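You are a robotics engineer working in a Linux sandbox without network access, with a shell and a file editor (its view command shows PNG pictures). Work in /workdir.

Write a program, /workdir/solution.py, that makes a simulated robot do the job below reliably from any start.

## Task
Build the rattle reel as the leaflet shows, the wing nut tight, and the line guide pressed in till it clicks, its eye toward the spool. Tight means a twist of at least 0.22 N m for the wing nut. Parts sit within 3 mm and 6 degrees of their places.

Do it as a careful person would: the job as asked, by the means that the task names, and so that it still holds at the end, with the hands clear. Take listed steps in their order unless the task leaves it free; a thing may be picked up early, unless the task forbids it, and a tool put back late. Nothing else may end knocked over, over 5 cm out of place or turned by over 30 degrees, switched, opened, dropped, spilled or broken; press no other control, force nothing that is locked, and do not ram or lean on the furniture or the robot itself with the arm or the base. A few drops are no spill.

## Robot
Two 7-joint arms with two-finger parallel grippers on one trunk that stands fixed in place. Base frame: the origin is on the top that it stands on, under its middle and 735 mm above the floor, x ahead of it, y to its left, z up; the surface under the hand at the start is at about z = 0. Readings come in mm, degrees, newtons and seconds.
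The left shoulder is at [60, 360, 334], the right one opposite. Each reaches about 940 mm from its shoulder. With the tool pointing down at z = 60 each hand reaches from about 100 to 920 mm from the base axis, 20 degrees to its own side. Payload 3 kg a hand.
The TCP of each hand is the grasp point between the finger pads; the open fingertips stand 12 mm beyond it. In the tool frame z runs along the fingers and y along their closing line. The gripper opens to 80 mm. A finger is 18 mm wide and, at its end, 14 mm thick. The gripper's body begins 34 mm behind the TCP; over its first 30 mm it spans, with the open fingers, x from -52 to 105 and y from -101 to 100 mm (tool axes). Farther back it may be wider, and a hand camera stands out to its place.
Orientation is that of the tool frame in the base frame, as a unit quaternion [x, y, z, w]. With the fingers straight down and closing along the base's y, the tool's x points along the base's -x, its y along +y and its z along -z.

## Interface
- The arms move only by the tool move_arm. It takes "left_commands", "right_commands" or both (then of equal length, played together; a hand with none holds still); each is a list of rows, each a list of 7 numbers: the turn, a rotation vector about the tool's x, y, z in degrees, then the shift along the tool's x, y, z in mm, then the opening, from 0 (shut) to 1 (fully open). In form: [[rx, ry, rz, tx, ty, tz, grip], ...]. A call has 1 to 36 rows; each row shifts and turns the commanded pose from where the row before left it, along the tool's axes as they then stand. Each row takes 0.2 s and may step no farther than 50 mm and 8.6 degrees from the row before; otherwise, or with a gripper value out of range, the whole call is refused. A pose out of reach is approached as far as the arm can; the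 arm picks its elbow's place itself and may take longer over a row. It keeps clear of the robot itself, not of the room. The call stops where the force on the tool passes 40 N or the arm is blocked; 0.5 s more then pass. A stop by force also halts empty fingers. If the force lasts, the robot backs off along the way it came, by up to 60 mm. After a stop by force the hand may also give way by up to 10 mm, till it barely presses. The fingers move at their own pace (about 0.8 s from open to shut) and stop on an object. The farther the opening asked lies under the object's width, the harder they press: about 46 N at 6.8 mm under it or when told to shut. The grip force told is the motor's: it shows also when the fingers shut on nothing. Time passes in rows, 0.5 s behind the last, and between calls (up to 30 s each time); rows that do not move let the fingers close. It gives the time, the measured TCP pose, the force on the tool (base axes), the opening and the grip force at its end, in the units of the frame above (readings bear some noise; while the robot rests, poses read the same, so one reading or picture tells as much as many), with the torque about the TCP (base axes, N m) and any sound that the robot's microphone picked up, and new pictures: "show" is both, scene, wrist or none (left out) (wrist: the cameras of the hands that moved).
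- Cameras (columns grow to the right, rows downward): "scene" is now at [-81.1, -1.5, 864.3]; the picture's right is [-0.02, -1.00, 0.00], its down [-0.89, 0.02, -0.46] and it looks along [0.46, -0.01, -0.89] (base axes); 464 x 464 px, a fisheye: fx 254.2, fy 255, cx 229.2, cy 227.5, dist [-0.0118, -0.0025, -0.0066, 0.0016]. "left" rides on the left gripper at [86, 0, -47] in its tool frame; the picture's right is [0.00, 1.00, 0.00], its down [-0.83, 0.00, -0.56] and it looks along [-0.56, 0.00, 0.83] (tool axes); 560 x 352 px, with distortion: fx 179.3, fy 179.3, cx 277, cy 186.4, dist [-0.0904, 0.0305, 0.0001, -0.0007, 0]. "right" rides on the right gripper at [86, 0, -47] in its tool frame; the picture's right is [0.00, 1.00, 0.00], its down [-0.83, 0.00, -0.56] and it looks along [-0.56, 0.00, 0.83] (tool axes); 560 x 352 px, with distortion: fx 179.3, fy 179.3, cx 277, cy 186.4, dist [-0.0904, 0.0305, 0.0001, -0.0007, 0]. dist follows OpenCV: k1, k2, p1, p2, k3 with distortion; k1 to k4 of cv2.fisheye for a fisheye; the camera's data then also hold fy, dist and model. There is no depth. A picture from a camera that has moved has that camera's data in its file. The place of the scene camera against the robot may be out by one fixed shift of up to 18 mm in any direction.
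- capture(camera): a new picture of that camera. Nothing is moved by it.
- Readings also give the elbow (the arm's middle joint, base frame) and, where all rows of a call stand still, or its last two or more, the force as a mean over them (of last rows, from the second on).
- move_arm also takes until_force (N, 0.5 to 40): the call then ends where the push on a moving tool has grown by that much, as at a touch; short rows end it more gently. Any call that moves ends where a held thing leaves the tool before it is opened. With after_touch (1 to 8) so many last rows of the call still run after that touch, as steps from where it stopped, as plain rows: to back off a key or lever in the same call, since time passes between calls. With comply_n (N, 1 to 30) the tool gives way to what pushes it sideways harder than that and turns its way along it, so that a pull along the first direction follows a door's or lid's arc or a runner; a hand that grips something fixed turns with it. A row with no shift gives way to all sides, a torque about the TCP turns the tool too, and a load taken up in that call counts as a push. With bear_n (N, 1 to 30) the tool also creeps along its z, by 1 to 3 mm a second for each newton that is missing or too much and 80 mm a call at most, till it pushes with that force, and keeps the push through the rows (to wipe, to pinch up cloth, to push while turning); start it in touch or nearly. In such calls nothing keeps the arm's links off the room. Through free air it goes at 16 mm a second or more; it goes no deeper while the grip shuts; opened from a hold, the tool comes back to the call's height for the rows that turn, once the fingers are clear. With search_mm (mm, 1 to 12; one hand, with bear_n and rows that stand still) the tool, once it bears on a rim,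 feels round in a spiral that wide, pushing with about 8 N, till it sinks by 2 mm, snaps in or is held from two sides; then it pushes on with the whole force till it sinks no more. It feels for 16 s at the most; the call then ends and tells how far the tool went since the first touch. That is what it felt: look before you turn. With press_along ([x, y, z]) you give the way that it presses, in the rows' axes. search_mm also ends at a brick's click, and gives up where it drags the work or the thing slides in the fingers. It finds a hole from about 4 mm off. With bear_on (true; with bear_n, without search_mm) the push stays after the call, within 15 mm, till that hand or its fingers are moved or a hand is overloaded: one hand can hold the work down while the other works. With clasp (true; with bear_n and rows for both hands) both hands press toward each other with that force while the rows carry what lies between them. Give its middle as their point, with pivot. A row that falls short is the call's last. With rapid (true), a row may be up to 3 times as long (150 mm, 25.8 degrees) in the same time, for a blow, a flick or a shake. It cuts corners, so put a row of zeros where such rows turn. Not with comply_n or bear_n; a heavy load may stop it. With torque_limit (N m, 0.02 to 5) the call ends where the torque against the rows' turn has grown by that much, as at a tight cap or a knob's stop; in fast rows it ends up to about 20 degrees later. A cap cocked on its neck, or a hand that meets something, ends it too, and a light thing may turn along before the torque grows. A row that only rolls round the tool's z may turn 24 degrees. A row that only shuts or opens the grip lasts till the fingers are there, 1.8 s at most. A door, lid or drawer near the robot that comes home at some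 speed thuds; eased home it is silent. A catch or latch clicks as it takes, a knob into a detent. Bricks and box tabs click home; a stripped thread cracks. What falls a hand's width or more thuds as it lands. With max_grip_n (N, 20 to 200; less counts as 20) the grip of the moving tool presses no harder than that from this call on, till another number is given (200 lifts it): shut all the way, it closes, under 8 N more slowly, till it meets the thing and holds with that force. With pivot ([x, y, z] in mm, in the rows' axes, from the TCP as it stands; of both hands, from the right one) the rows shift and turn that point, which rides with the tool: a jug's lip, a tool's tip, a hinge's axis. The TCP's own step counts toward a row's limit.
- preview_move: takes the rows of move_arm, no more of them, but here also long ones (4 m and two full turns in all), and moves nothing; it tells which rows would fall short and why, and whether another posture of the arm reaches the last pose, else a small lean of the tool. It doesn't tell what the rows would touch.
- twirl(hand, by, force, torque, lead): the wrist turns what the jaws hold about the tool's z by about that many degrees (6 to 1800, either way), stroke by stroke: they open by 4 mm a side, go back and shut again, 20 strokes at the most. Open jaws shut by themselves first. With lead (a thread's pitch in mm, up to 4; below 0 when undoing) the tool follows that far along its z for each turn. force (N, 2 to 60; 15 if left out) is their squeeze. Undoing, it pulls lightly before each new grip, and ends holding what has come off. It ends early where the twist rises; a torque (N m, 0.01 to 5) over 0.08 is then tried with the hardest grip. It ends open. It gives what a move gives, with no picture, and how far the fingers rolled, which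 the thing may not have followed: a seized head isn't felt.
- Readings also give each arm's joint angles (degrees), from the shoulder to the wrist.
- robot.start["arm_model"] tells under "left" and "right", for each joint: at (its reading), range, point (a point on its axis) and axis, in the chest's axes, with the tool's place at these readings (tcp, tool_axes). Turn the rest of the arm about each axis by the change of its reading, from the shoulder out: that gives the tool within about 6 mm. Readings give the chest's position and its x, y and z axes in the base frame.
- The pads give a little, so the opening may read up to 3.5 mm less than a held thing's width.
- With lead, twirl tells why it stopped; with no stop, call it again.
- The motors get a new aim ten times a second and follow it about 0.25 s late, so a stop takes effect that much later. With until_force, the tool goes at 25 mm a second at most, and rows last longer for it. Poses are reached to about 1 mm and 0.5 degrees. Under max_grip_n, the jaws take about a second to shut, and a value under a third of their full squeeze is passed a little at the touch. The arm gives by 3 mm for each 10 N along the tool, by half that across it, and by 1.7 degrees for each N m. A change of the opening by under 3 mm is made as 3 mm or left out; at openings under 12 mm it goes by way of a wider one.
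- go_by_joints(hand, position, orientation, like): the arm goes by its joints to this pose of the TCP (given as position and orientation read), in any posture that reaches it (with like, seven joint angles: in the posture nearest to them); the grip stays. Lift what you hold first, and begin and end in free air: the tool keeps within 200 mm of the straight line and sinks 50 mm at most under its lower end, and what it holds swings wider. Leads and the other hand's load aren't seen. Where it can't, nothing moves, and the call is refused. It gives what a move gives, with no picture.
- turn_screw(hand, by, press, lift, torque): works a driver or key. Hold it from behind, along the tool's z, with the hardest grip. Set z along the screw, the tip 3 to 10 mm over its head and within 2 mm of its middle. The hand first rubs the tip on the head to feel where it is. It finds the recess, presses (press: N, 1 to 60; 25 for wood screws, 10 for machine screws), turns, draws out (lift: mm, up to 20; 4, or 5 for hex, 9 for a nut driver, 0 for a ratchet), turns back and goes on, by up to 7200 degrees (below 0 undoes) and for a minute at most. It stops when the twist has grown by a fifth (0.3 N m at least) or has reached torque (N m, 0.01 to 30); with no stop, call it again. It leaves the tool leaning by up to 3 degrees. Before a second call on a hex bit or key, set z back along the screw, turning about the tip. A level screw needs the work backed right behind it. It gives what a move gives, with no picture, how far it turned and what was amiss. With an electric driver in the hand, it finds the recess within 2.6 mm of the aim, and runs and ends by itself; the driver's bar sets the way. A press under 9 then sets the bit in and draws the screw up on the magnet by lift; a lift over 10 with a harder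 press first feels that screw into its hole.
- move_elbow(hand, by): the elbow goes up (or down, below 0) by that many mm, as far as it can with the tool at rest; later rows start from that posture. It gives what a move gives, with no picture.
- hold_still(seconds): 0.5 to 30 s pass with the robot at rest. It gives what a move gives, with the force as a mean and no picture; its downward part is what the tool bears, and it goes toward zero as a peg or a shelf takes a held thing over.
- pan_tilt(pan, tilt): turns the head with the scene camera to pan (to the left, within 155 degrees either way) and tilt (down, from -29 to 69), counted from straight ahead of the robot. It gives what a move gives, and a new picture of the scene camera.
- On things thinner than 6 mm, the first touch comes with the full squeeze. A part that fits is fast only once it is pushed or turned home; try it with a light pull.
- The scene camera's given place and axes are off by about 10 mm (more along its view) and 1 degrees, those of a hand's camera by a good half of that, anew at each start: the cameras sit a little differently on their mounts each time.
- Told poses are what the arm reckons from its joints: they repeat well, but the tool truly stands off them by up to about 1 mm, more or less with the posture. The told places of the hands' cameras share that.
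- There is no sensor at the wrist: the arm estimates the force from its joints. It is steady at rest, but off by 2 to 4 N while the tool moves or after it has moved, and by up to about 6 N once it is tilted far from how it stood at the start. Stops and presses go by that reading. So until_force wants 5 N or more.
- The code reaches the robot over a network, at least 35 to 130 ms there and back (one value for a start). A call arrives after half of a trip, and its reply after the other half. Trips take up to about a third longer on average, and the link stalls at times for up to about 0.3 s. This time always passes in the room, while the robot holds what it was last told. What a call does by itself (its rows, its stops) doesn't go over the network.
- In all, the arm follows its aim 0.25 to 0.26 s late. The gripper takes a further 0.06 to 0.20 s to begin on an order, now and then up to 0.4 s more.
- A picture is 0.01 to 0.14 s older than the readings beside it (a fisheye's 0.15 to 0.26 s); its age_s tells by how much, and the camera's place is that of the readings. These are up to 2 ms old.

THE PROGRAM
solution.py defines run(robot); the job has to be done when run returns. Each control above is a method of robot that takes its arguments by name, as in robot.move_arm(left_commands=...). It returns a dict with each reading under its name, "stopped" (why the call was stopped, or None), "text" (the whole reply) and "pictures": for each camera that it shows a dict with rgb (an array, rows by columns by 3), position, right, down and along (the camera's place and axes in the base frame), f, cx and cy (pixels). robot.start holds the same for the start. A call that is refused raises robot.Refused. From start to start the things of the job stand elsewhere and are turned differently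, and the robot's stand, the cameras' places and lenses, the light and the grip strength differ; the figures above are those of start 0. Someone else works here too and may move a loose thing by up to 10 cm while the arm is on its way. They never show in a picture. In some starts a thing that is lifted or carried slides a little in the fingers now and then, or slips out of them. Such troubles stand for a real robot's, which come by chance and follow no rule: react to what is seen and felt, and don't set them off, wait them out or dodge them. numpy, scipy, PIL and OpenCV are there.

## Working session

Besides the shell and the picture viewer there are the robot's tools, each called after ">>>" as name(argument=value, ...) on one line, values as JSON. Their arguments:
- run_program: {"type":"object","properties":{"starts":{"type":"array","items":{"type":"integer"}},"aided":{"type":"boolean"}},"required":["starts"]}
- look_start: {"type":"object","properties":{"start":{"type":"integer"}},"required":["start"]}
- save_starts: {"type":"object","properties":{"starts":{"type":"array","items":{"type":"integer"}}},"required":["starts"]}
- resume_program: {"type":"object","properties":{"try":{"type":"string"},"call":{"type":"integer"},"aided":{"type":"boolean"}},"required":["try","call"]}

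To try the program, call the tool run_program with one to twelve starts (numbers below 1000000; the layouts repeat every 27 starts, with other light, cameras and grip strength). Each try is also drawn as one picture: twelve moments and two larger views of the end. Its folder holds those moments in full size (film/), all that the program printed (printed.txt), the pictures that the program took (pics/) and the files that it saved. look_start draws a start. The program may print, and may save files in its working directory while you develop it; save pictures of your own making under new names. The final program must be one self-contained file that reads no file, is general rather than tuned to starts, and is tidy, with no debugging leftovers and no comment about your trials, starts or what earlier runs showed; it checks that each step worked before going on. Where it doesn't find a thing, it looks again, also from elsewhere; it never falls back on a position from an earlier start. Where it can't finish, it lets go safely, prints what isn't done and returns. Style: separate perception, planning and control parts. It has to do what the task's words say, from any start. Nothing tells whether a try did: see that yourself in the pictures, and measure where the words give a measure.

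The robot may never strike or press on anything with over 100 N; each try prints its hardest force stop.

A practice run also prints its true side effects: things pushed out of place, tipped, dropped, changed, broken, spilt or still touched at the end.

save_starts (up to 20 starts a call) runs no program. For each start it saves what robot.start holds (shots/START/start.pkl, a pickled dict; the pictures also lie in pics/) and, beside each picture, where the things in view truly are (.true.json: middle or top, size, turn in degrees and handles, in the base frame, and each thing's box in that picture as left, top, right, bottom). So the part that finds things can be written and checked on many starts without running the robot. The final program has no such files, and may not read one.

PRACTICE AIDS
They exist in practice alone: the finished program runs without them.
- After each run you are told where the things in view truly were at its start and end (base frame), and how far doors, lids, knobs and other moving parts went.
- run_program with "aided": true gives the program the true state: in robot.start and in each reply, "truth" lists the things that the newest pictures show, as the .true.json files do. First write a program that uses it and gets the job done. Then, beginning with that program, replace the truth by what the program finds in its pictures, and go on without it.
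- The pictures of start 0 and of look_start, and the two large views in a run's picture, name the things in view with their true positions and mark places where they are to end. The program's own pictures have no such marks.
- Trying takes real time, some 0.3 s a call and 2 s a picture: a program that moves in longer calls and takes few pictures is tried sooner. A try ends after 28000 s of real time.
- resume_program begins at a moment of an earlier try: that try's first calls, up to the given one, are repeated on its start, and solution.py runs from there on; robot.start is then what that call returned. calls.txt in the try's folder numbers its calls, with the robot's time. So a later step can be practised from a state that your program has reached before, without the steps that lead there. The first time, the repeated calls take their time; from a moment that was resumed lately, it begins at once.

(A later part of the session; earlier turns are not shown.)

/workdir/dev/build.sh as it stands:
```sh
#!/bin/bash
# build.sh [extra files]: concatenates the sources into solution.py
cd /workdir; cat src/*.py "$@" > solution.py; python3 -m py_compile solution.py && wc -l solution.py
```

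```bash
cd /workdir; cat src/f_control.py
```

```text
# ======================================================================================
# Control
# ======================================================================================

class Stuck(Exception):
    """A step that the robot can't do."""


class Mishap(Exception):
    """Something that went wrong, which a new try may put right."""


class Slip(Mishap):
    """A part has left the fingers."""


class Arm:
    """One arm: its readings, the pose that it was last told, and its camera."""

    TIGHT = 0.55  # N m as read; the reading may be 0.2 over the true twist

    def __init__(self, robot, hand):
        self.robot, self.hand = robot, hand
        self.mount, self.chain = Mount(), Chain(robot.start, hand)
        self.held, self.grip, self.parked, self.clicked = None, None, False, False
        self.offset = np.zeros(3)
        self.read(robot.start)
        self.aim = self.pose
        self.opening = FULL_OPENING if self.width > 75 else self.width

    def read(self, reply):
        def reading(name):
            return np.array(reply[f"{self.hand}_{name}"], float)

        self.reply = reply
        self.pose = Pose(reading("position") + self.offset, Rotation.from_quat(reading("orientation")).as_matrix())
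        self.width = float(reading("width"))
        self.force, self.torque = reading("wrist_force"), reading("wrist_torque")
        self.joints = reading("joint angles")
        self.clicked |= any(sound in str(reply.get("heard")) for sound in ("click", "snap"))

    def rows_through(self, poses, step=48.0, swing=8.4):
        """Rows that lead from the aim through the poses, each with the aim that it leaves."""
        rows, start = [], self.aim
        for goal in poses:
            spin = Rotation.from_matrix(start.R.T @ goal.R).as_rotvec(degrees=True)
            count = int(max(np.linalg.norm(goal.p - start.p) / step, np.linalg.norm(spin) / swing)) + 1
            shift, R = (goal.p - start.p) / count, Rotation.from_rotvec(spin / count, degrees=True).as_matrix()
            for _ in range(count):
                row = [*(spin / count), *(shift @ start.R), self.opening / FULL_OPENING]
                start = Pose(start.p + shift, start.R @ R)
                rows.append(([float(x) for x in row], start))
        return rows

    def send(self, rows, **options):
        self.read(self.robot.move_arm(**{f"{self.hand}_commands": rows}, **options))
        return not self.reply["stopped"] and "out of reach" not in self.reply["text"]

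    def move(self, poses, step=48.0, swing=8.4, **options):
        """Goes through the poses; tells whether the arm got to the end."""
        rows = self.rows_through(poses, step, swing)
        for first in range(0, len(rows), 36):
            chunk = rows[first:first + 36]
            before, self.aim = self.aim, chunk[-1][1]
            if not self.send([row for row, _ in chunk], **options):
                self.resume_from_stop(before)
                return False
            self.follow_reading()
        return True

    def resume_from_stop(self, before):
        if "row's line" in (self.reply["stopped"] or "") and np.allclose(before.R, self.aim.R, atol=1e-3):
            way = unit(self.aim.p - before.p)
            self.aim = self.aim.shifted(way * (way @ (self.pose.p - self.aim.p)))
            if np.linalg.norm(self.aim.p - self.pose.p) < 2.0:
                return
        self.aim = self.pose

    def follow_reading(self):
        """Draws the reckoned aim toward the reading: in free air the arm keeps that close to it."""
        spin = Rotation.from_matrix(self.pose.R @ self.aim.R.T).as_rotvec()
        gap = self.pose.p - self.aim.p
        if np.linalg.norm(self.force) < 6.0:
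            self.aim = Pose(self.pose.p - np.clip(0.7 * gap, -0.45, 0.45),
                            Rotation.from_rotvec(0.25 * spin).as_matrix() @ self.aim.R)

    def can_follow(self, poses):
        stride = len(poses) // 16 + 1
        poses = poses[:2] + poses[2:-3:stride] + poses[2:][-3:]
        rows = [row for row, _ in self.rows_through(poses, step=600.0, swing=90.0)]
        try:
            return "fall short" not in self.robot.preview_move(**{f"{self.hand}_commands": rows})["text"]
        except self.robot.Refused:
            return False

    def take_posture(self, joints):
        """Goes to about these joint angles, through free air; tells whether it got there."""
        if np.abs(self.joints - joints).max() < 15:
            return True
        goal = self.chain.pose_at(joints)
        try:
            self.read(self.robot.go_by_joints(hand=self.hand, position=goal.p.tolist(), like=list(joints),
                                              orientation=Rotation.from_matrix(goal.R).as_quat().tolist()))
        except self.robot.Refused:
            return False
        self.aim = self.pose
        return not self.reply["stopped"]

    def spare_forearm(self, things):
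        """Lifts an elbow that has sunk, if the forearm would near things as the hand goes down; False on a stop."""
        postures = np.vstack([self.chain.postures([self.pose])[0], self.joints])
        upright_elbow, elbow = self.chain.forward(postures)[0][:, 3, 2]
        if elbow < upright_elbow - 40 and Relief(things).rise(self.chain.link_points(postures), -1)[1] > -self.pose.p[2]:
            self.read(self.robot.move_elbow(hand=self.hand, by=float(upright_elbow - elbow)))
            self.aim = self.pose
        return not self.reply["stopped"]

    def still_row(self):
        return [0.0] * 6 + [self.opening / FULL_OPENING]

    def set_opening(self, opening, **options):
        self.opening = float(np.clip(opening, 0, FULL_OPENING))
        self.send([self.still_row()] * 2, **options)

    def rise(self, by, step=5.0):
        """Goes straight up, slowly at first."""
        slow = [self.aim.shifted(k * EZ) for k in (4, 8, 12) if k < by]
        return self.move([*slow, self.aim.shifted(by * EZ)], step=step)

    def lower(self, goal, rims=(), end=0.0, up=EZ):
        """Feels its way down to end mm over the goal, slowest near the rims; gives how far it fell short."""
        heights = [max(self.aim.p[2] - goal.p[2], end + 0.1)]
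        while heights[-1] > end:
            near = min(abs(heights[-1] - 1 - rim) for rim in (*rims, 0)) < 4
            heights.append(max(heights[-1] - (1.5 if near else 4.5), end))
        self.move([goal.shifted(height * up / up[2]) for height in heights[1:]], until_force=8)
        return self.pose.p[2] - goal.p[2] - end

    def take(self, part, grip):
        """Comes down on the part from right above it, pinches it and lifts it; tells whether it has it."""
        pick, self.clicked = part.pose @ grip.pose, False
        up = part.pose.axis if part.pose.tilt < 25 else EZ
        self.move([pick.shifted((part.highest + 18 - pick.p[2]) * up / up[2])])
        if self.lower(pick, up=up) < 2.5 and self.pinch(part, grip):
            self.move([self.aim.shifted(10 * up), self.aim.shifted(10 * up + 16 * EZ)], step=5.0)
            return True
        self.rise(part.highest + 30 - self.aim.p[2], 10.0)
        return False

    def pinch(self, part, grip):
        """Shuts the fingers on the part, and opens them again unless they find its width; tells which."""
        pose = self.pose.inverse() @ part.pose
        self.set_opening(0)
        if -4.5 < self.width - grip.width < 3.5 and self.width > 1.0:
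            self.held = part.at(pose.shifted(-pose(grip.pinch)[1] * EY))
            self.grip = grip._replace(width=self.width)
            return True
        self.set_opening(max(grip.width, self.width) + ROOM_TO_TAKE)
        return False

    def holds(self):
        return self.width > max(self.grip.width - 5.0, 1.0)

    def let_go(self):
        self.set_opening(self.grip.width + 1 + ROOM_TO_LEAVE)
        self.held = None

    def height_over(self, seat):
        """How far the held part is over its seat."""
        return self.pose(self.held.pose.p)[2] - seat.p[2]

    def insert(self, seat, rims, end, snug):
        """Lowers the held part over its rims, pecking about where it meets one; tells whether it is in.

        The pecks go farthest along the pads, where the part may have slid unseen. A snug part may bind
        as soon as it enters its second rim, and would then pull out what it sits on.
        """
        place, deep = seat @ self.held.pose.inverse(), rims[1] - 0.8 if snug else rims[-1] - 4.0
        frame = turn(EZ, twist_of(place.R))
        shifts = [r * toward(a + first) for r, first in ((0.9, 0), (1.7, 30)) for a in (0, 180, 60, 240, 120, 300)]
        shifts += [side * r * EX for r in (2.6, 3.8, 5.0) for side in (1, -1)]
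        self.move([place.shifted((rims[0] + 4) * EZ)], step=4.0)
        self.lower(place, rims, end)
        for shift in [*shifts, None]:
            height = self.height_over(seat)
            caught = height < rims[0] - 4.0 and (shift is None or np.linalg.norm(shift) > 2)
            if not self.holds() or not self.reply["stopped"] or height < max(end + 1.0, deep) or caught:
                return self.holds()
            if shift is not None:
                peck = place.shifted(frame @ shift)
                self.move([Pose([*p[:2], self.pose.p[2] + 3], place.R) for p in (self.aim.p, peck.p)])
                self.lower(peck, rims, end)
        return False

    def press(self, place, forces):
        """Presses down past the place, each time harder, till something clicks; tells whether it did."""
        for force in forces:
            if not self.clicked:
                self.move([place.shifted(-22 * EZ)], step=1.5, until_force=force)
        return self.clicked

    def shove(self, start, end):
        """Comes down with the shut fingers, and pushes what lies before them as far as it goes easily."""
        if self.lower(start) < 2.5:
            self.move([end], step=5.0, until_force=8)
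            self.move([self.aim.shifted(4 * unit(start.p - end.p))])
        self.rise(70, 20.0)

    def roll(self, by, rest=0, **options):
        """Turns the tool clockwise about its own axis, and rests for some rows; gives how far it got."""
        before, count = twist_of(self.pose.R), int(np.ceil(by / 12))
        self.send([[0, 0, by / count, 0, 0, 0, self.opening / FULL_OPENING]] * count + [self.still_row()] * rest, **options)
        self.aim = self.pose
        return by / 2 + wrap(before - twist_of(self.pose.R) - by / 2)

    def stroke(self, **options):
        """Turns the pinched nut as far as the wrist has room, in small steps once it resists; gives (tight, how far)."""
        room = max(self.chain.roll_sense * (self.joints[6] - self.chain.limits[:, 6].mean()) + 75, 5.0)
        turned = self.roll(room, torque_limit=0.25, **options)
        for _ in range(40):
            if (self.torque[2] > 0.2 or self.reply["stopped"]) and turned < room + 50:
                turned += self.roll(3, rest=3)
                if self.torque[2] > self.TIGHT:
                    return True, turned
            elif turned < room - 3:
                turned += self.roll(room - turned, torque_limit=0.25)
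        return False, turned

    def screw_down(self, grasp, depth):
        """Turns a wing nut down by up to that depth, from this pose of the tool on it; gives (tight, how far)."""
        tight, total, start = False, 0.0, grasp.shifted(EZ)
        if self.lower(start) > 2.5:
            return tight, total
        for stroke in range(20):
            self.move([start])
            self.set_opening(0)
            pinched = self.width > 12
            if pinched:
                tight, turned = self.stroke(**({"bear_n": 5} if stroke in (0, 1, 14) else {}))
                total += turned
            self.set_opening(50)
            self.aim = self.pose
            if tight or not pinched:
                break
            over = Pose(grasp.p + (1 - min(total * PITCH / 360, depth)) * EZ, tool_down(twist_of(self.pose.R)))
            start = over @ Pose(R=turn(EZ, -180))
            self.move([over, over @ Pose(R=turn(EZ, -90)), start])
        return tight, total

    def look(self):
        self.send([self.still_row()], show="wrist")
        view = View(self.reply["pictures"][self.hand], self.mount, self.pose.shifted(-self.offset), self.width)
        view.drift = self.offset.copy()
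        return view

    def correct(self, offset):
        """Takes note of how far the tool truly stands off its told place."""
        self.pose, self.aim = self.pose.shifted(offset - self.offset), self.aim.shifted(offset - self.offset)
        self.offset = offset.copy()

    def load(self):
        return [] if self.held is None else [self.held.at(self.pose @ self.held.pose)]

    def cloud(self):
        """Points on the hand and on what it holds, in the tool's frame."""
        held = [] if self.held is None else [self.held.pose(self.held.shape.skin(4.0))]
        opening = round(max(self.width, self.opening))
        return np.vstack([palm_points(), finger_points(opening, opening), *held])


class Rig:
    """Both arms, moved round the things of the scene; one is parked while the other works."""

    # Joint angles clear of the board: to set off from, and to wait in. Waiting, the right arm turns its
    # shoulder edgewise to the board, which leaves the left hand the most room.
    READY = {"left": (15, -33, 0, 136, 0, 78, 0), "right": (-20, -10, 0, 128, 0, 62, 0)}
    WAITING = {"left": READY["left"], "right": (40, -22, -125, 100, -20, 85, 0)}
    CRUISE = 85.0

    def __init__(self, robot, scene):
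        self.scene = scene
        self.arms = {hand: Arm(robot, hand) for hand in HANDS}

    def travel(self, arm, goal, then=(), floor=CRUISE):
        """Takes the hand to the goal by a clear way, if it can then go on and back up; tells whether it got there."""
        for other in self.arms.values():
            if other is not arm:
                self.park(other)
        if arm.parked:
            arm.take_posture(self.READY[arm.hand])
        return self.drive(arm, goal, [*then, goal.shifted(max(170 - goal.p[2], 1) * EZ)], floor)

    def ways(self, arm, start, joints, goal, cloud, floor=CRUISE):
        hubs = [self.scene.board.pose([x, 0, 0]) for x in (0, 200)] + [arm.chain.shoulder + 430 * EX]
        return routes(arm.chain, joints, start, goal, cloud, Relief(self.scene.solids()), floor, hubs)

    def drive(self, arm, goal, then, floor):
        for way in self.ways(arm, arm.aim, arm.joints, goal, arm.cloud(), floor):
            if arm.can_follow(way + list(then)):
                arm.parked = False
                return arm.move(way[:-1]) and arm.spare_forearm(self.scene.solids()) and arm.move(way[-1:])
        return False

    def can_take(self, arm, part, grip):
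        """Whether the arm, which stands over the part, has the reach and the room for this grip."""
        pick, fingers = part.pose @ grip.pose, finger_points(grip.width + ROOM_TO_TAKE, grip.width)
        return np.isfinite(room_cost(Relief(self.scene.solids(part)), pick, fingers, 1.5, 0)[0]) and arm.can_follow([pick])

    def can_carry(self, arm, pick, above, place):
        """Whether the arm, which stands over the pick, can go on from there to the place."""
        ways = self.ways(arm, pick, arm.joints, above, arm.cloud(), self.CRUISE + 50)
        return any(arm.can_follow([pick, *way, place]) for way in ways)

    def look(self, arm, focus):
        """A picture from the hand, whose place is put right by the board and the bracket in it."""
        view = arm.look()
        self.scene.register(view, focus, arm.load())
        arm.correct(view.drift)
        return view

    def unwind(self, arm):
        """Gets an arm out of a cramped posture: high up by any way, and from there joint by joint."""
        ready = self.READY[arm.hand]
        for way in escapes(arm.aim, arm.cloud(), Relief(self.scene.solids())):
            if arm.can_follow(way):
                return arm.move(way) and (arm.take_posture(ready) or self.drive(arm, arm.chain.pose_at(ready), (), 150.0))
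        return False

    def park(self, arm):
        arm.parked = arm.parked or self.drive(arm, arm.chain.pose_at(self.READY[arm.hand]), (), 150.0) or self.unwind(arm)
        if not arm.parked:
            raise Stuck(f"the {arm.hand} arm can't get out of the way")
        arm.take_posture(self.WAITING[arm.hand])
```

```bash
cd /workdir; head -c 29000 src/g_job.py; wc -c src/*.py
```

```text
# ======================================================================================
# The job
# ======================================================================================

class Step(NamedTuple):
    """One step of the leaflet. Heights are those of the part over its seat."""

    name: str
    carrier: str
    seats: list             # on the carrier
    rims: tuple             # the heights at which the part has to find its way in
    gap: float = 0.0        # the height at which it is let go
    fall: float = 0.0       # the greatest such height, where the hand has no room lower down
    fall_cost: float = 1.0

    @property
    def headroom(self):
        return self.rims[0] + 10


STEPS = [
    Step("spacer", "bracket", [(*AXLE_AT, 19)], (97,), fall=75, fall_cost=0.01),
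    Step("bushing", "bracket", [(*AXLE_AT, 31)], (85,)),
    Step("red half", "bracket", [(*AXLE_AT, 31)], (85, 69), fall=16, fall_cost=0.03),
    Step("bell", "red half", [(*at, DISC_TOP) for at in BELL_PINS], (29, 11), gap=3, fall=8, fall_cost=0.1),
    Step("rung", "red half", [(*at, 4) for at in RUNG_HOLES], (8,), gap=3),
    Step("cream half", "red half", [(0, 0, 44)], (41, 25, 12)),
    Step("washer", "bracket", [(*AXLE_AT, 100)], (16,), fall=6, fall_cost=0.05),
    Step("wing nut", "bracket", [(*AXLE_AT, NUT_SEAT + THREAD)], (5.5,), gap=1.5),
    Step("guide", "bracket", [(*GUIDE_HOLE_AT, 10)], (9,), gap=3),
]
SCATTERED = {"red half": 1, "cream half": 1, "bell": 3, "spacer": 1, "wing nut": 1}
SPARE_TRIES, FRUITLESS_SEARCHES, MOST_BALKS = 14, 3, 3
PRESSES = (22, 30, 36, 40)
# For each try at a seat: by how much a held part has to match better elsewhere to count as slid.
MARGINS = (0.25, 1.0, 0.1)

# Places of the hands over the board for a look at everything: x, y, z, heading, lean.
LOOKOUTS = {
    "right": [(200, -70, 190, -20, -25), (230, -10, 170, 90, -10), (200, -50, 190, 190, -20)],
    "left": [(-90, -20, 190, 180, -25), (-40, -50, 170, -90, -10), (20, -10, 190, 0, -25), (-60, -20, 190, 80, -15)],
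}
SEARCH_SPOTS = [(x, y, 0) for y in (-60, -230, 90) for x in (0, -170, 170, -340, 340)]


class Scout:
    """Moves the cameras about to find things."""

    def __init__(self, rig):
        self.rig, self.scene, self.arms = rig, rig.scene, rig.arms
        self.last_seen, self.failures = {}, Counter()

    def look_out(self, hand):
        arm, views = self.arms[hand], []
        for x, y, z, heading, lean in LOOKOUTS[hand]:
            if self.rig.travel(arm, self.scene.board.pose @ Pose([x, y, z], tool_down(heading, lean)), floor=150):
                views.append(arm.look())
        return views

    def survey(self):
        """Fixes the places of the board and of the cameras, and finds the parts."""
        scene = self.scene
        for arm in self.arms.values():
            arm.move([arm.aim.shifted(max(350 - arm.aim.p[2], 0) * EZ)])
        views = {hand: self.look_out(hand) or self.look_out(hand) for hand in LOOKOUTS}
        for hand in HANDS:
            board, bracket = scene.board.at(scene.board.pose), scene.bracket.at(scene.bracket.pose)
            if not views[hand] or calibrate(views[hand], board, bracket) < FOUND:
                raise Stuck(f"the {hand} hand's camera doesn't show the board")
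            if hand == HANDS[0]:
                scene.board.pose, scene.bracket.pose = (b.pose.shifted(-board.pose.p[2] * EZ) for b in (board, bracket))
            self.arms[hand].correct(scene.bracket.pose.p - bracket.pose.p)
            for view in views[hand]:
                view.drift = view.drift + self.arms[hand].offset
            learn_board_colour(views[hand], scene)
        views = views["left"] + views["right"]
        scene.leaflet.pose = scene.board.pose @ LEAFLET_BEHIND_BOARD
        locate_leaflet(views, scene)
        scene.loose = [Body(SHAPES[name], scene.board.pose @ Pose(at), name) for name in HOLDERS for at in HOLDERS[name]]
        for name, count in SCATTERED.items():
            self.turns_up(views, name, count)

    def looks_at(self, place, count, wanted=lambda pose: True, **kinds):
        """Views of the place from different sides, as they are taken."""
        headings = []
        for arm, pose in viewpoints(place, list(self.arms.values()), Relief(self.scene.solids()), **kinds):
            heading = twist_of(pose.R)
            if len(headings) < count and all(abs(wrap(heading - other)) > 70 for other in headings) and wanted(pose):
                if self.rig.travel(arm, pose):
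                    headings.append(heading)
                    yield self.rig.look(arm, place)

    def looks_round(self, part):
        """Views from up to three sides where nothing stands before the part."""
        def unhidden(pose):
            points = part.pose(part.shape.corners)
            hidden = sum(body.hides(pose(CAMERA_IN_TOOL.p), points) for body in self.scene.solids(part))
            return np.mean(hidden == 0) > 0.45

        return self.looks_at(part.middle, 3, unhidden)

    def look_closely(self, part):
        """Takes what a near look finds round this candidate into the scene; a faint rod has to show the same pose."""
        views = list(self.looks_round(part))
        for agreement, seen in self.scene.candidates(views, part.name, 1, near=part.middle, reach=32, least=0.35):
            same = np.linalg.norm(seen.middle - part.middle) < 2.5 and abs(seen.pose.axis @ part.pose.axis) > 0.995
            if part.name not in RODS or agreement > SURE or same:
                self.scene.loose.append(seen)
                return True
        self.scene.empty_spots.append(part.middle)
        return False

    def turns_up(self, views, name, count=1, **where):
        """Searches the views for so many parts, and looks closely at what isn't plain; tells whether all are found."""
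        for agreement, part in self.scene.candidates(views, name, count + 1, **where):
            if agreement > PLAIN and name not in RODS:
                self.scene.loose.append(part)
            elif not self.look_closely(part):
                continue
            count -= 1
            if count == 0:
                return True
        return False

    def find_near(self, name, spot):
        views = list(self.looks_at(np.array([*spot[:2], 60.0]), 3))
        return self.turns_up(views, name, near=spot, reach=180, least=0.35)

    def find(self, name):
        """Looks for a part round where it was last seen, then from the lookouts, then spot by spot."""
        if self.failures[name] >= FRUITLESS_SEARCHES:
            raise Stuck(f"the {name} is nowhere to be seen")
        if not (name in self.last_seen and self.find_near(name, self.last_seen[name])
                or self.turns_up([view for hand in LOOKOUTS for view in self.look_out(hand)], name)
                or any(self.find_near(name, spot) for spot in self.scene.board.pose(SEARCH_SPOTS))):
            self.failures[name] += 1
            self.scene.empty_spots.clear()

    def find_missing(self):
        """Looks for each part that is neither fitted nor known to lie somewhere."""
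        for step in STEPS:
            for _ in range(len(step.seats) - sum(body.name == step.name for body in self.scene.loose + self.scene.built)):
                self.find(step.name)

    def verify(self, arm, part, felt):
        """Checks, from other sides if need be, that the part sits in its place; felt says that it was felt to."""
        scene, views = self.scene, []
        for view in itertools.chain([self.rig.look(arm, part.middle)], self.looks_round(part)):
            views.append(view)
            if scene.shows(view, part):
                return
        hanging = scene.hanging(views, part)
        if hanging:
            scene.loose.append(hanging)
        if hanging or scene.search(views, part.name, near=part.middle, reach=200, least=SURE) or not felt:
            scene.built.remove(part)
            self.last_seen[part.name] = part.middle
            raise Mishap(f"the {part.name} didn't stay in its place")
        print(f"The {part.name} was felt to go in, but can't be seen there.")

    def inspect_rungs(self):
        """Looks down on the spool; a rung that doesn't stand upright in its hole counts as loose again."""
        scene = self.scene
        views = list(self.looks_at(scene.axle + 70 * EZ, 2, heights=(68,), leans=(-35,), ahead=30))
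        scene.refit_spool(views)
        for rung in [body for body in scene.built if body.name == "rung"]:
            share, seen = scene.stance_of(views, rung)
            if views and (share < 0.5 or seen.pose.tilt > 5):
                scene.built.remove(rung)
                scene.loose += [seen] * (share >= 0.5)
                self.last_seen["rung"] = rung.middle
                raise Mishap("a rung doesn't stand upright")


class Builder:
    """Takes the leaflet's steps one by one."""

    def __init__(self, robot, board_pose):
        self.scene = Scene(board_pose)
        self.rig = Rig(robot, self.scene)
        self.scout = Scout(self.rig)
        self.arms = list(self.rig.arms.values())
        self.tight, self.clicked, self.balks = False, False, Counter()

    def free_seats(self, step):
        seats = [self.scene.fitted(step.carrier).pose @ Pose(at) for at in step.seats]
        taken = [body.pose.p for body in self.scene.built if body.name == step.name]
        return [seat for seat in seats if all(np.linalg.norm(seat.p - p) > 12 for p in taken)]

    def goal_of(self, step):
        seats = self.free_seats(step)
        if step.name == "bell":
            seats.sort(key=lambda seat: np.linalg.norm(seat.p - self.rig.arms["right"].chain.shoulder))
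        yaws = range(0, 360, 15 if step.name == "wing nut" else PERIODS.get(step.name, 15))
        costs = [0.0, 4.0] if step.name == "guide" else [0.0] * len(yaws)
        return Goal([seats[0] @ Pose(R=turn(EZ, yaw)) for yaw in yaws], costs, step.fall, step.fall_cost)

    def choose(self, step, goal):
        """Choices for one of the step's parts; a part that no hand can get at is pushed out of its place."""
        parts = sorted((part for part in self.scene.loose if part.name == step.name), key=lambda part: self.balks[part])
        parts = [part for part in parts if part.lowest > goal.seats[0].p[2] - 10] or parts[:3]
        for roundabout in (False, True):
            plans = [plan(part, goal, self.scene, self.arms, roundabout, balked=self.balks[part] == 1)
                     for part in parts if self.balks[part] < MOST_BALKS]
            choices = min(filter(None, plans), key=lambda way: way.best().cost + 5 * self.balks[way.part], default=None)
            if choices and (roundabout or choices.best().cost < EASY_ENOUGH):
                return choices
        if parts:
            self.shove(parts[0])
        raise Mishap(f"no {step.name} lies where a hand can take it")

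    def shove(self, part):
        """Pushes a part out of a place where it can't be taken, and leaves it to be looked for again."""
        self.scout.last_seen[part.name] = part.middle
        for arm, start, end in shoves(part, self.scene, self.arms)[:20]:
            arm.opening = 0.0
            if self.rig.travel(arm, start.shifted(max(part.highest + 32 - start.p[2], 60) * EZ), [start, end]):
                self.rig.look(arm, part.middle)
                arm.shove(start, end)
                self.scout.last_seen[part.name] = part.middle + end.p - start.p
                break
        self.scene.loose.remove(part)

    def fetch(self, choices, headroom):
        """Takes the part in a hand by the best transfer that the arm can follow; gives that, or None."""
        scene, rig, part = self.scene, self.rig, choices.part
        for _ in range(24):
            transfer = choices.best()
            if transfer is None:
                break
            arm, grip = rig.arms[transfer.hand], transfer.grip
            pick, place = part.pose @ grip.pose, transfer.seat @ grip.pose
            arm.opening = grip.width + ROOM_TO_TAKE
            if not rig.travel(arm, pick.shifted((max(part.highest + 32, 82) - pick.p[2]) * EZ), [pick]):
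                choices.reject(transfer, placing=False)
            elif not rig.can_carry(arm, pick, place.shifted(headroom * EZ), place.shifted(transfer.fall * EZ)):
                choices.reject(transfer, placing=True)
            else:
                self.scout.last_seen[part.name] = part.middle
                if not scene.confirm(rig.look(arm, part.middle), part):
                    raise Mishap(f"the {part.name} isn't where it was")
                if np.linalg.norm((part.pose @ grip.pose).p - pick.p) > 3.5:
                    raise Mishap(f"the {part.name} lies a little off")
                if not rig.can_take(arm, part, grip):
                    choices.reject(transfer, placing=False)
                    continue
                taken = arm.take(part, grip)
                scene.loose.remove(part)
                if not taken:
                    scene.empty_spots.append(part.middle)
                    raise Mishap(f"the fingers missed the {part.name}")
                return transfer
        for arm in self.arms:
            rig.park(arm)
        return None

    def check_hold(self, arm):
        if not arm.holds():
            name, arm.held = arm.held.name, None
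            self.scout.last_seen[name] = arm.pose.p
            arm.set_opening(arm.grip.width + ROOM_TO_LEAVE)
            raise Slip(f"the {name} slipped out of the fingers")

    def carry(self, arm, seat, headroom):
        self.check_hold(arm)
        place = seat @ arm.held.pose.inverse()
        arrived = self.rig.travel(arm, place.shifted(headroom * EZ))
        self.check_hold(arm)
        if not arrived:
            raise Mishap(f"the arm didn't get there with the {arm.held.name}")

    def put_aside(self, arm, transfer):
        part = arm.held
        self.carry(arm, transfer.seat, transfer.fall + 25)
        arm.lower(transfer.seat @ part.pose.inverse(), end=transfer.fall - 0.5)
        arm.let_go()
        arm.rise(62, 20.0)
        part = part.at(landed(part, transfer.seat))
        self.scout.last_seen[part.name] = part.middle
        self.scene.loose.append(part)
        self.scene.confirm(self.rig.look(arm, part.middle), part)

    def free_hand(self, arm):
        """Puts down what the hand still holds after a mishap."""
        part, = arm.load()
        goal = goal_aside(part, self.scene, self.arms, held=True)
        grip = arm.grip._replace(pose=arm.held.pose.inverse())
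        choices = Choices(part, goal, self.scene, [arm], [grip], held=True) if goal.seats else None
        while arm.held:
            transfer = choices and choices.best()
            if not transfer:
                raise Stuck(f"there is no place to put the {part.name} down")
            try:
                self.put_aside(arm, transfer)
            except Mishap:
                choices.reject(transfer, placing=True)

    def study_hold(self, arm, view, margin):
        """Finds how the part sits in the fingers; the hand rises for that if something hides the part."""
        held, = arm.load()
        hidden = len(visible_edges(view, held, self.scene.solids())[0]) < 0.85 * len(visible_edges(view, held)[0])
        if hidden:
            arm.rise(55, 20.0)
            view = arm.look()
            held, = arm.load()
        self.check_hold(arm)
        self.held_share = refit_held(view, held, arm.grip, self.scene.solids(), margin)
        arm.held.pose = arm.pose.inverse() @ held.pose
        if hidden:
            arm.move([arm.aim.shifted(-55 * EZ)], step=15.0)

    def align(self, arm, step, seat, margin):
        """Brings the held part over its seat and looks at it; gives the height at which it is to be let go."""
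        scene, carrier = self.scene, self.scene.fitted(step.carrier)
        self.carry(arm, carrier.pose @ seat, step.headroom)
        view = self.rig.look(arm, carrier.pose(seat.p) + step.rims[0] * EZ)
        if step.carrier == "red half":
            scene.refit_spool([view], arm.load())
        self.study_hold(arm, view, margin)
        place, width = carrier.pose @ seat @ arm.held.pose.inverse(), round(arm.width)
        cost, fall = room_cost(Relief(scene.solids()), place, finger_points(width + ROOM_TO_LEAVE, width),
                               max(step.fall, step.gap) + 2.5, step.fall_cost)
        if np.isinf(cost) or not arm.can_follow([place.shifted(fall * EZ)]):
            raise Mishap(f"the {step.name} has slid too far in the fingers")
        return max(fall, step.gap)

    def work_down(self, arm, step, seat):
        """Lets the cream half right itself where it has stopped, and turns it afresh while it hangs on the rungs."""
        for spin in (0, 0, 3, -3, 0, 6, -6, 0):
            half, = arm.load()
            start = half.pose.p
            arm.let_go()
            self.scene.follow_down(self.rig.look(arm, half.middle), half, seat)
            if half.pose.p[2] < seat.p[2] + 4:
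                return
            arm.move([arm.aim.shifted(half.pose.p - start)], step=4.0)
            if not arm.pinch(half, arm.grip):
                break
            arm.rise(4)
            self.study_hold(arm, self.rig.look(arm, half.middle), MARGINS[0])
            place = seat @ Pose(R=turn(EZ, spin)) @ arm.held.pose.inverse()
            arm.move([Pose([*place.p[:2], arm.aim.p[2]], place.R)], swing=4.0)
            arm.lower(place, step.rims)
        arm.let_go()
        raise Stuck("the cream half won't go onto the rungs")

    def bring_in(self, arm, step, seat):
        """Takes the held part into this seat on its carrier."""
        carrier, hold = self.scene.fitted(step.carrier), arm.held.pose
        for margin in MARGINS:
            arm.held.pose = hold
            end = self.align(arm, step, seat, margin)
            inside = arm.insert(carrier.pose @ seat, step.rims, end, snug="half" in step.name)
            self.check_hold(arm)
            if inside:
                break
            arm.rise(step.headroom - arm.height_over(carrier.pose @ seat))
        else:
            raise Mishap(f"the {step.name} won't go in")
        if step.name == "guide":
            self.clicked = arm.press(carrier.pose @ seat @ arm.held.pose.inverse(), PRESSES)
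        elif step.name == "cream half" and arm.height_over(carrier.pose @ seat) > 2.5:
            self.work_down(arm, step, carrier.pose @ seat)

    def fit_part(self, arm, step, transfer):
        """Fits the held part and checks that it sits there; one that slips out over its seat may have dropped into it."""
        carrier, place = self.scene.fitted(step.carrier), transfer.seat @ transfer.grip.pose
        seat, felt = carrier.pose.inverse() @ transfer.seat, True
        try:
            self.bring_in(arm, step, seat)
        except Slip:
            felt = False
            if np.linalg.norm((arm.pose.p - place.p)[:2]) > 25:
                raise
        arm.let_go()
        self.scene.built.append(Body(SHAPES[step.name], carrier.pose @ seat, step.name))
        arm.rise(max(place.p[2] + step.headroom, 150, arm.aim.p[2]) - arm.aim.p[2], 20.0)
        self.scout.verify(arm, self.scene.built[-1], felt)

    def place_part(self, step):
        """One move of the step's part: to its seat if it can go there, else aside."""
        if step.name == "cream half":
            self.scout.inspect_rungs()
        goal = self.goal_of(step)
        choices = self.choose(step, goal)
        transfer = self.fetch(choices, step.headroom if choices.goal is goal else 40)
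        self.balks[choices.part] += transfer is None
        if transfer and choices.goal is goal:
            self.fit_part(self.rig.arms[transfer.hand], step, transfer)
        elif transfer:
            self.put_aside(self.rig.arms[transfer.hand], transfer)

    def tighten(self):
        """Screws the wing nut down from where it sits on its thread."""
        nut, home = self.scene.fitted("wing nut"), self.scene.axle[2] + NUT_SEAT
        for arm, grasp in screwing_poses(nut, self.arms):
            arm.opening = 40.0
            if self.rig.travel(arm, grasp.shifted(45 * EZ), [grasp]):
                self.rig.look(arm, nut.middle)
                tight, turned = arm.screw_down(grasp, nut.pose.p[2] - home)
                arm.rise(45)
                self.scene.refit_nut(self.rig.look(arm, nut.middle), max(nut.pose.p[2] - turned * PITCH / 360, home))
                self.scout.verify(arm, nut, tight)
                self.tight = tight and nut.pose.p[2] < home + 3.5
                break
        if not self.tight:
            raise Mishap("the wing nut isn't tight on the washer")

    def push_guide(self):
        """Presses on the guide's eye with the shut fingers."""
        guide = self.scene.fitted("guide")
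        top = np.array([*guide.pose.p[:2], guide.highest])
        for arm, pose in viewpoints(top, self.arms, Relief(self.scene.solids(guide)), (FINGERTIP + 8,), (0,)):
            arm.opening = 0.0
            if self.rig.travel(arm, pose.shifted(20 * EZ), [pose]):
                arm.clicked = False
                arm.move([pose], step=5.0)
                self.clicked = arm.press(pose.shifted(-8 * EZ), PRESSES)
                arm.rise(60, 20.0)
                return

    def move_away(self, part):
        """Puts a part where it is clearly easier to take."""
        trouble = trouble_to_take(part, self.scene, self.arms)
        limit = max(trouble - 2, AWKWARD)
        choices = detour(part, self.scene, self.arms, lambda: trouble_to_take(part, self.scene, self.arms) < limit)
        transfer = choices and self.fetch(choices, 40)
        if transfer:
            self.put_aside(self.rig.arms[transfer.hand], transfer)
        elif trouble > TOO_HARD:
            self.shove(part)

    def attempt(self, action, *arguments):
        """Runs the action once all parts are accounted for; after a mishap, it frees the hands."""
        self.scout.find_missing()
        try:
            action(*arguments)
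        except Mishap as mishap:
            print(f"Trying again: {mishap}.")
            for arm in self.arms:
                if arm.held:
                    self.free_hand(arm)

    def make_room(self):
        """Moves the later parts that lie awkwardly to better places, while the spool isn't yet in the way."""
        for name in ("wing nut", "bell", "cream half"):
            for attempt in range(SCATTERED[name] + 2):
                awkward = [part for part in self.scene.loose
                           if part.name == name and trouble_to_take(part, self.scene, self.arms) > AWKWARD]
                if not awkward:
                    break
                self.attempt(self.move_away, awkward[attempt % len(awkward)])

    def steps_left(self):
        return [step for step in STEPS if sum(body.name == step.name for body in self.scene.built) < len(step.seats)]

    def build(self):
        self.scout.survey()
        self.assemble()

    def assemble(self):
        tries = Counter()
        while steps := self.steps_left():
            step = steps[0]
            tries[step.name] += 1
            if tries[step.name] > SPARE_TRIES + 2 * len(step.seats):
                raise Stuck(f"the work doesn't get on to the {step.name}")
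            if step.name == "red half" and tries[step.name] == 1:
                self.make_room()
            if step.name == "guide" and not self.tight:
                self.attempt(self.tighten)
            else:
                self.attempt(self.place_part, step)
        if not self.clicked:
            self.push_guide()

    def withdraw(self):
        """Sets down what is still in a hand, right below it, and takes the hands out of the way."""
        for arm in self.arms:
            if arm.held:
                arm.lower(arm.aim.shifted(-arm.load()[0].lowest * EZ))
                arm.let_go()
                arm.rise(40)
        for arm in sorted(self.arms, key=lambda arm: arm.parked):
            self.rig.park(arm)

    def undone(self):
        return ([f"the {step.name} isn't fitted" for step in self.steps_left()] +
                ["the wing nut isn't tight"] * (not self.tight) + ["the guide hasn't clicked"] * (not self.clicked))


def locate_board(robot):
    """The board's pose from the head's camera, which looks about if need be."""
    picture = robot.start["pictures"]["scene"]
    for pan, tilt in ((-30, 60), (30, 60), (0, 45), (-70, 55), (70, 55), (0, 65)):
        if pose := find_board(View(picture, Mount())):
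            return pose
        picture = robot.pan_tilt(pan=pan, tilt=tilt)["pictures"]["scene"]
    return None


def run(robot):
    board_pose = locate_board(robot)
    if board_pose is None:
        print("Not done: the parts board is nowhere to be seen, and nothing is built.")
        return
    builder = Builder(robot, board_pose)
    for work in (builder.build, builder.withdraw):
        try:
            work()
        except (Stuck, robot.Refused) as trouble:
            print(f"Stopping: {trouble}.")
    undone = builder.undone()
    print(f"Not done: {'; '.join(undone)}." if undone else "The reel is built.")
 10697 src/a_head.py
  7587 src/b_kit.py
 13499 src/c_vision.py
 23692 src/d_detect.py
 29584 src/e_plan.py
 16362 src/f_control.py
 25132 src/g_job.py
126553 total
```

```bash
cd /workdir; cp -r src dev/src_bak6; dev/build.sh dev/rec.py dev/x_dbg.py; df -h /workdir | tail -1
```

```text
2625 solution.py
/dev/vda        252G  3.3G   78G   5% /
```

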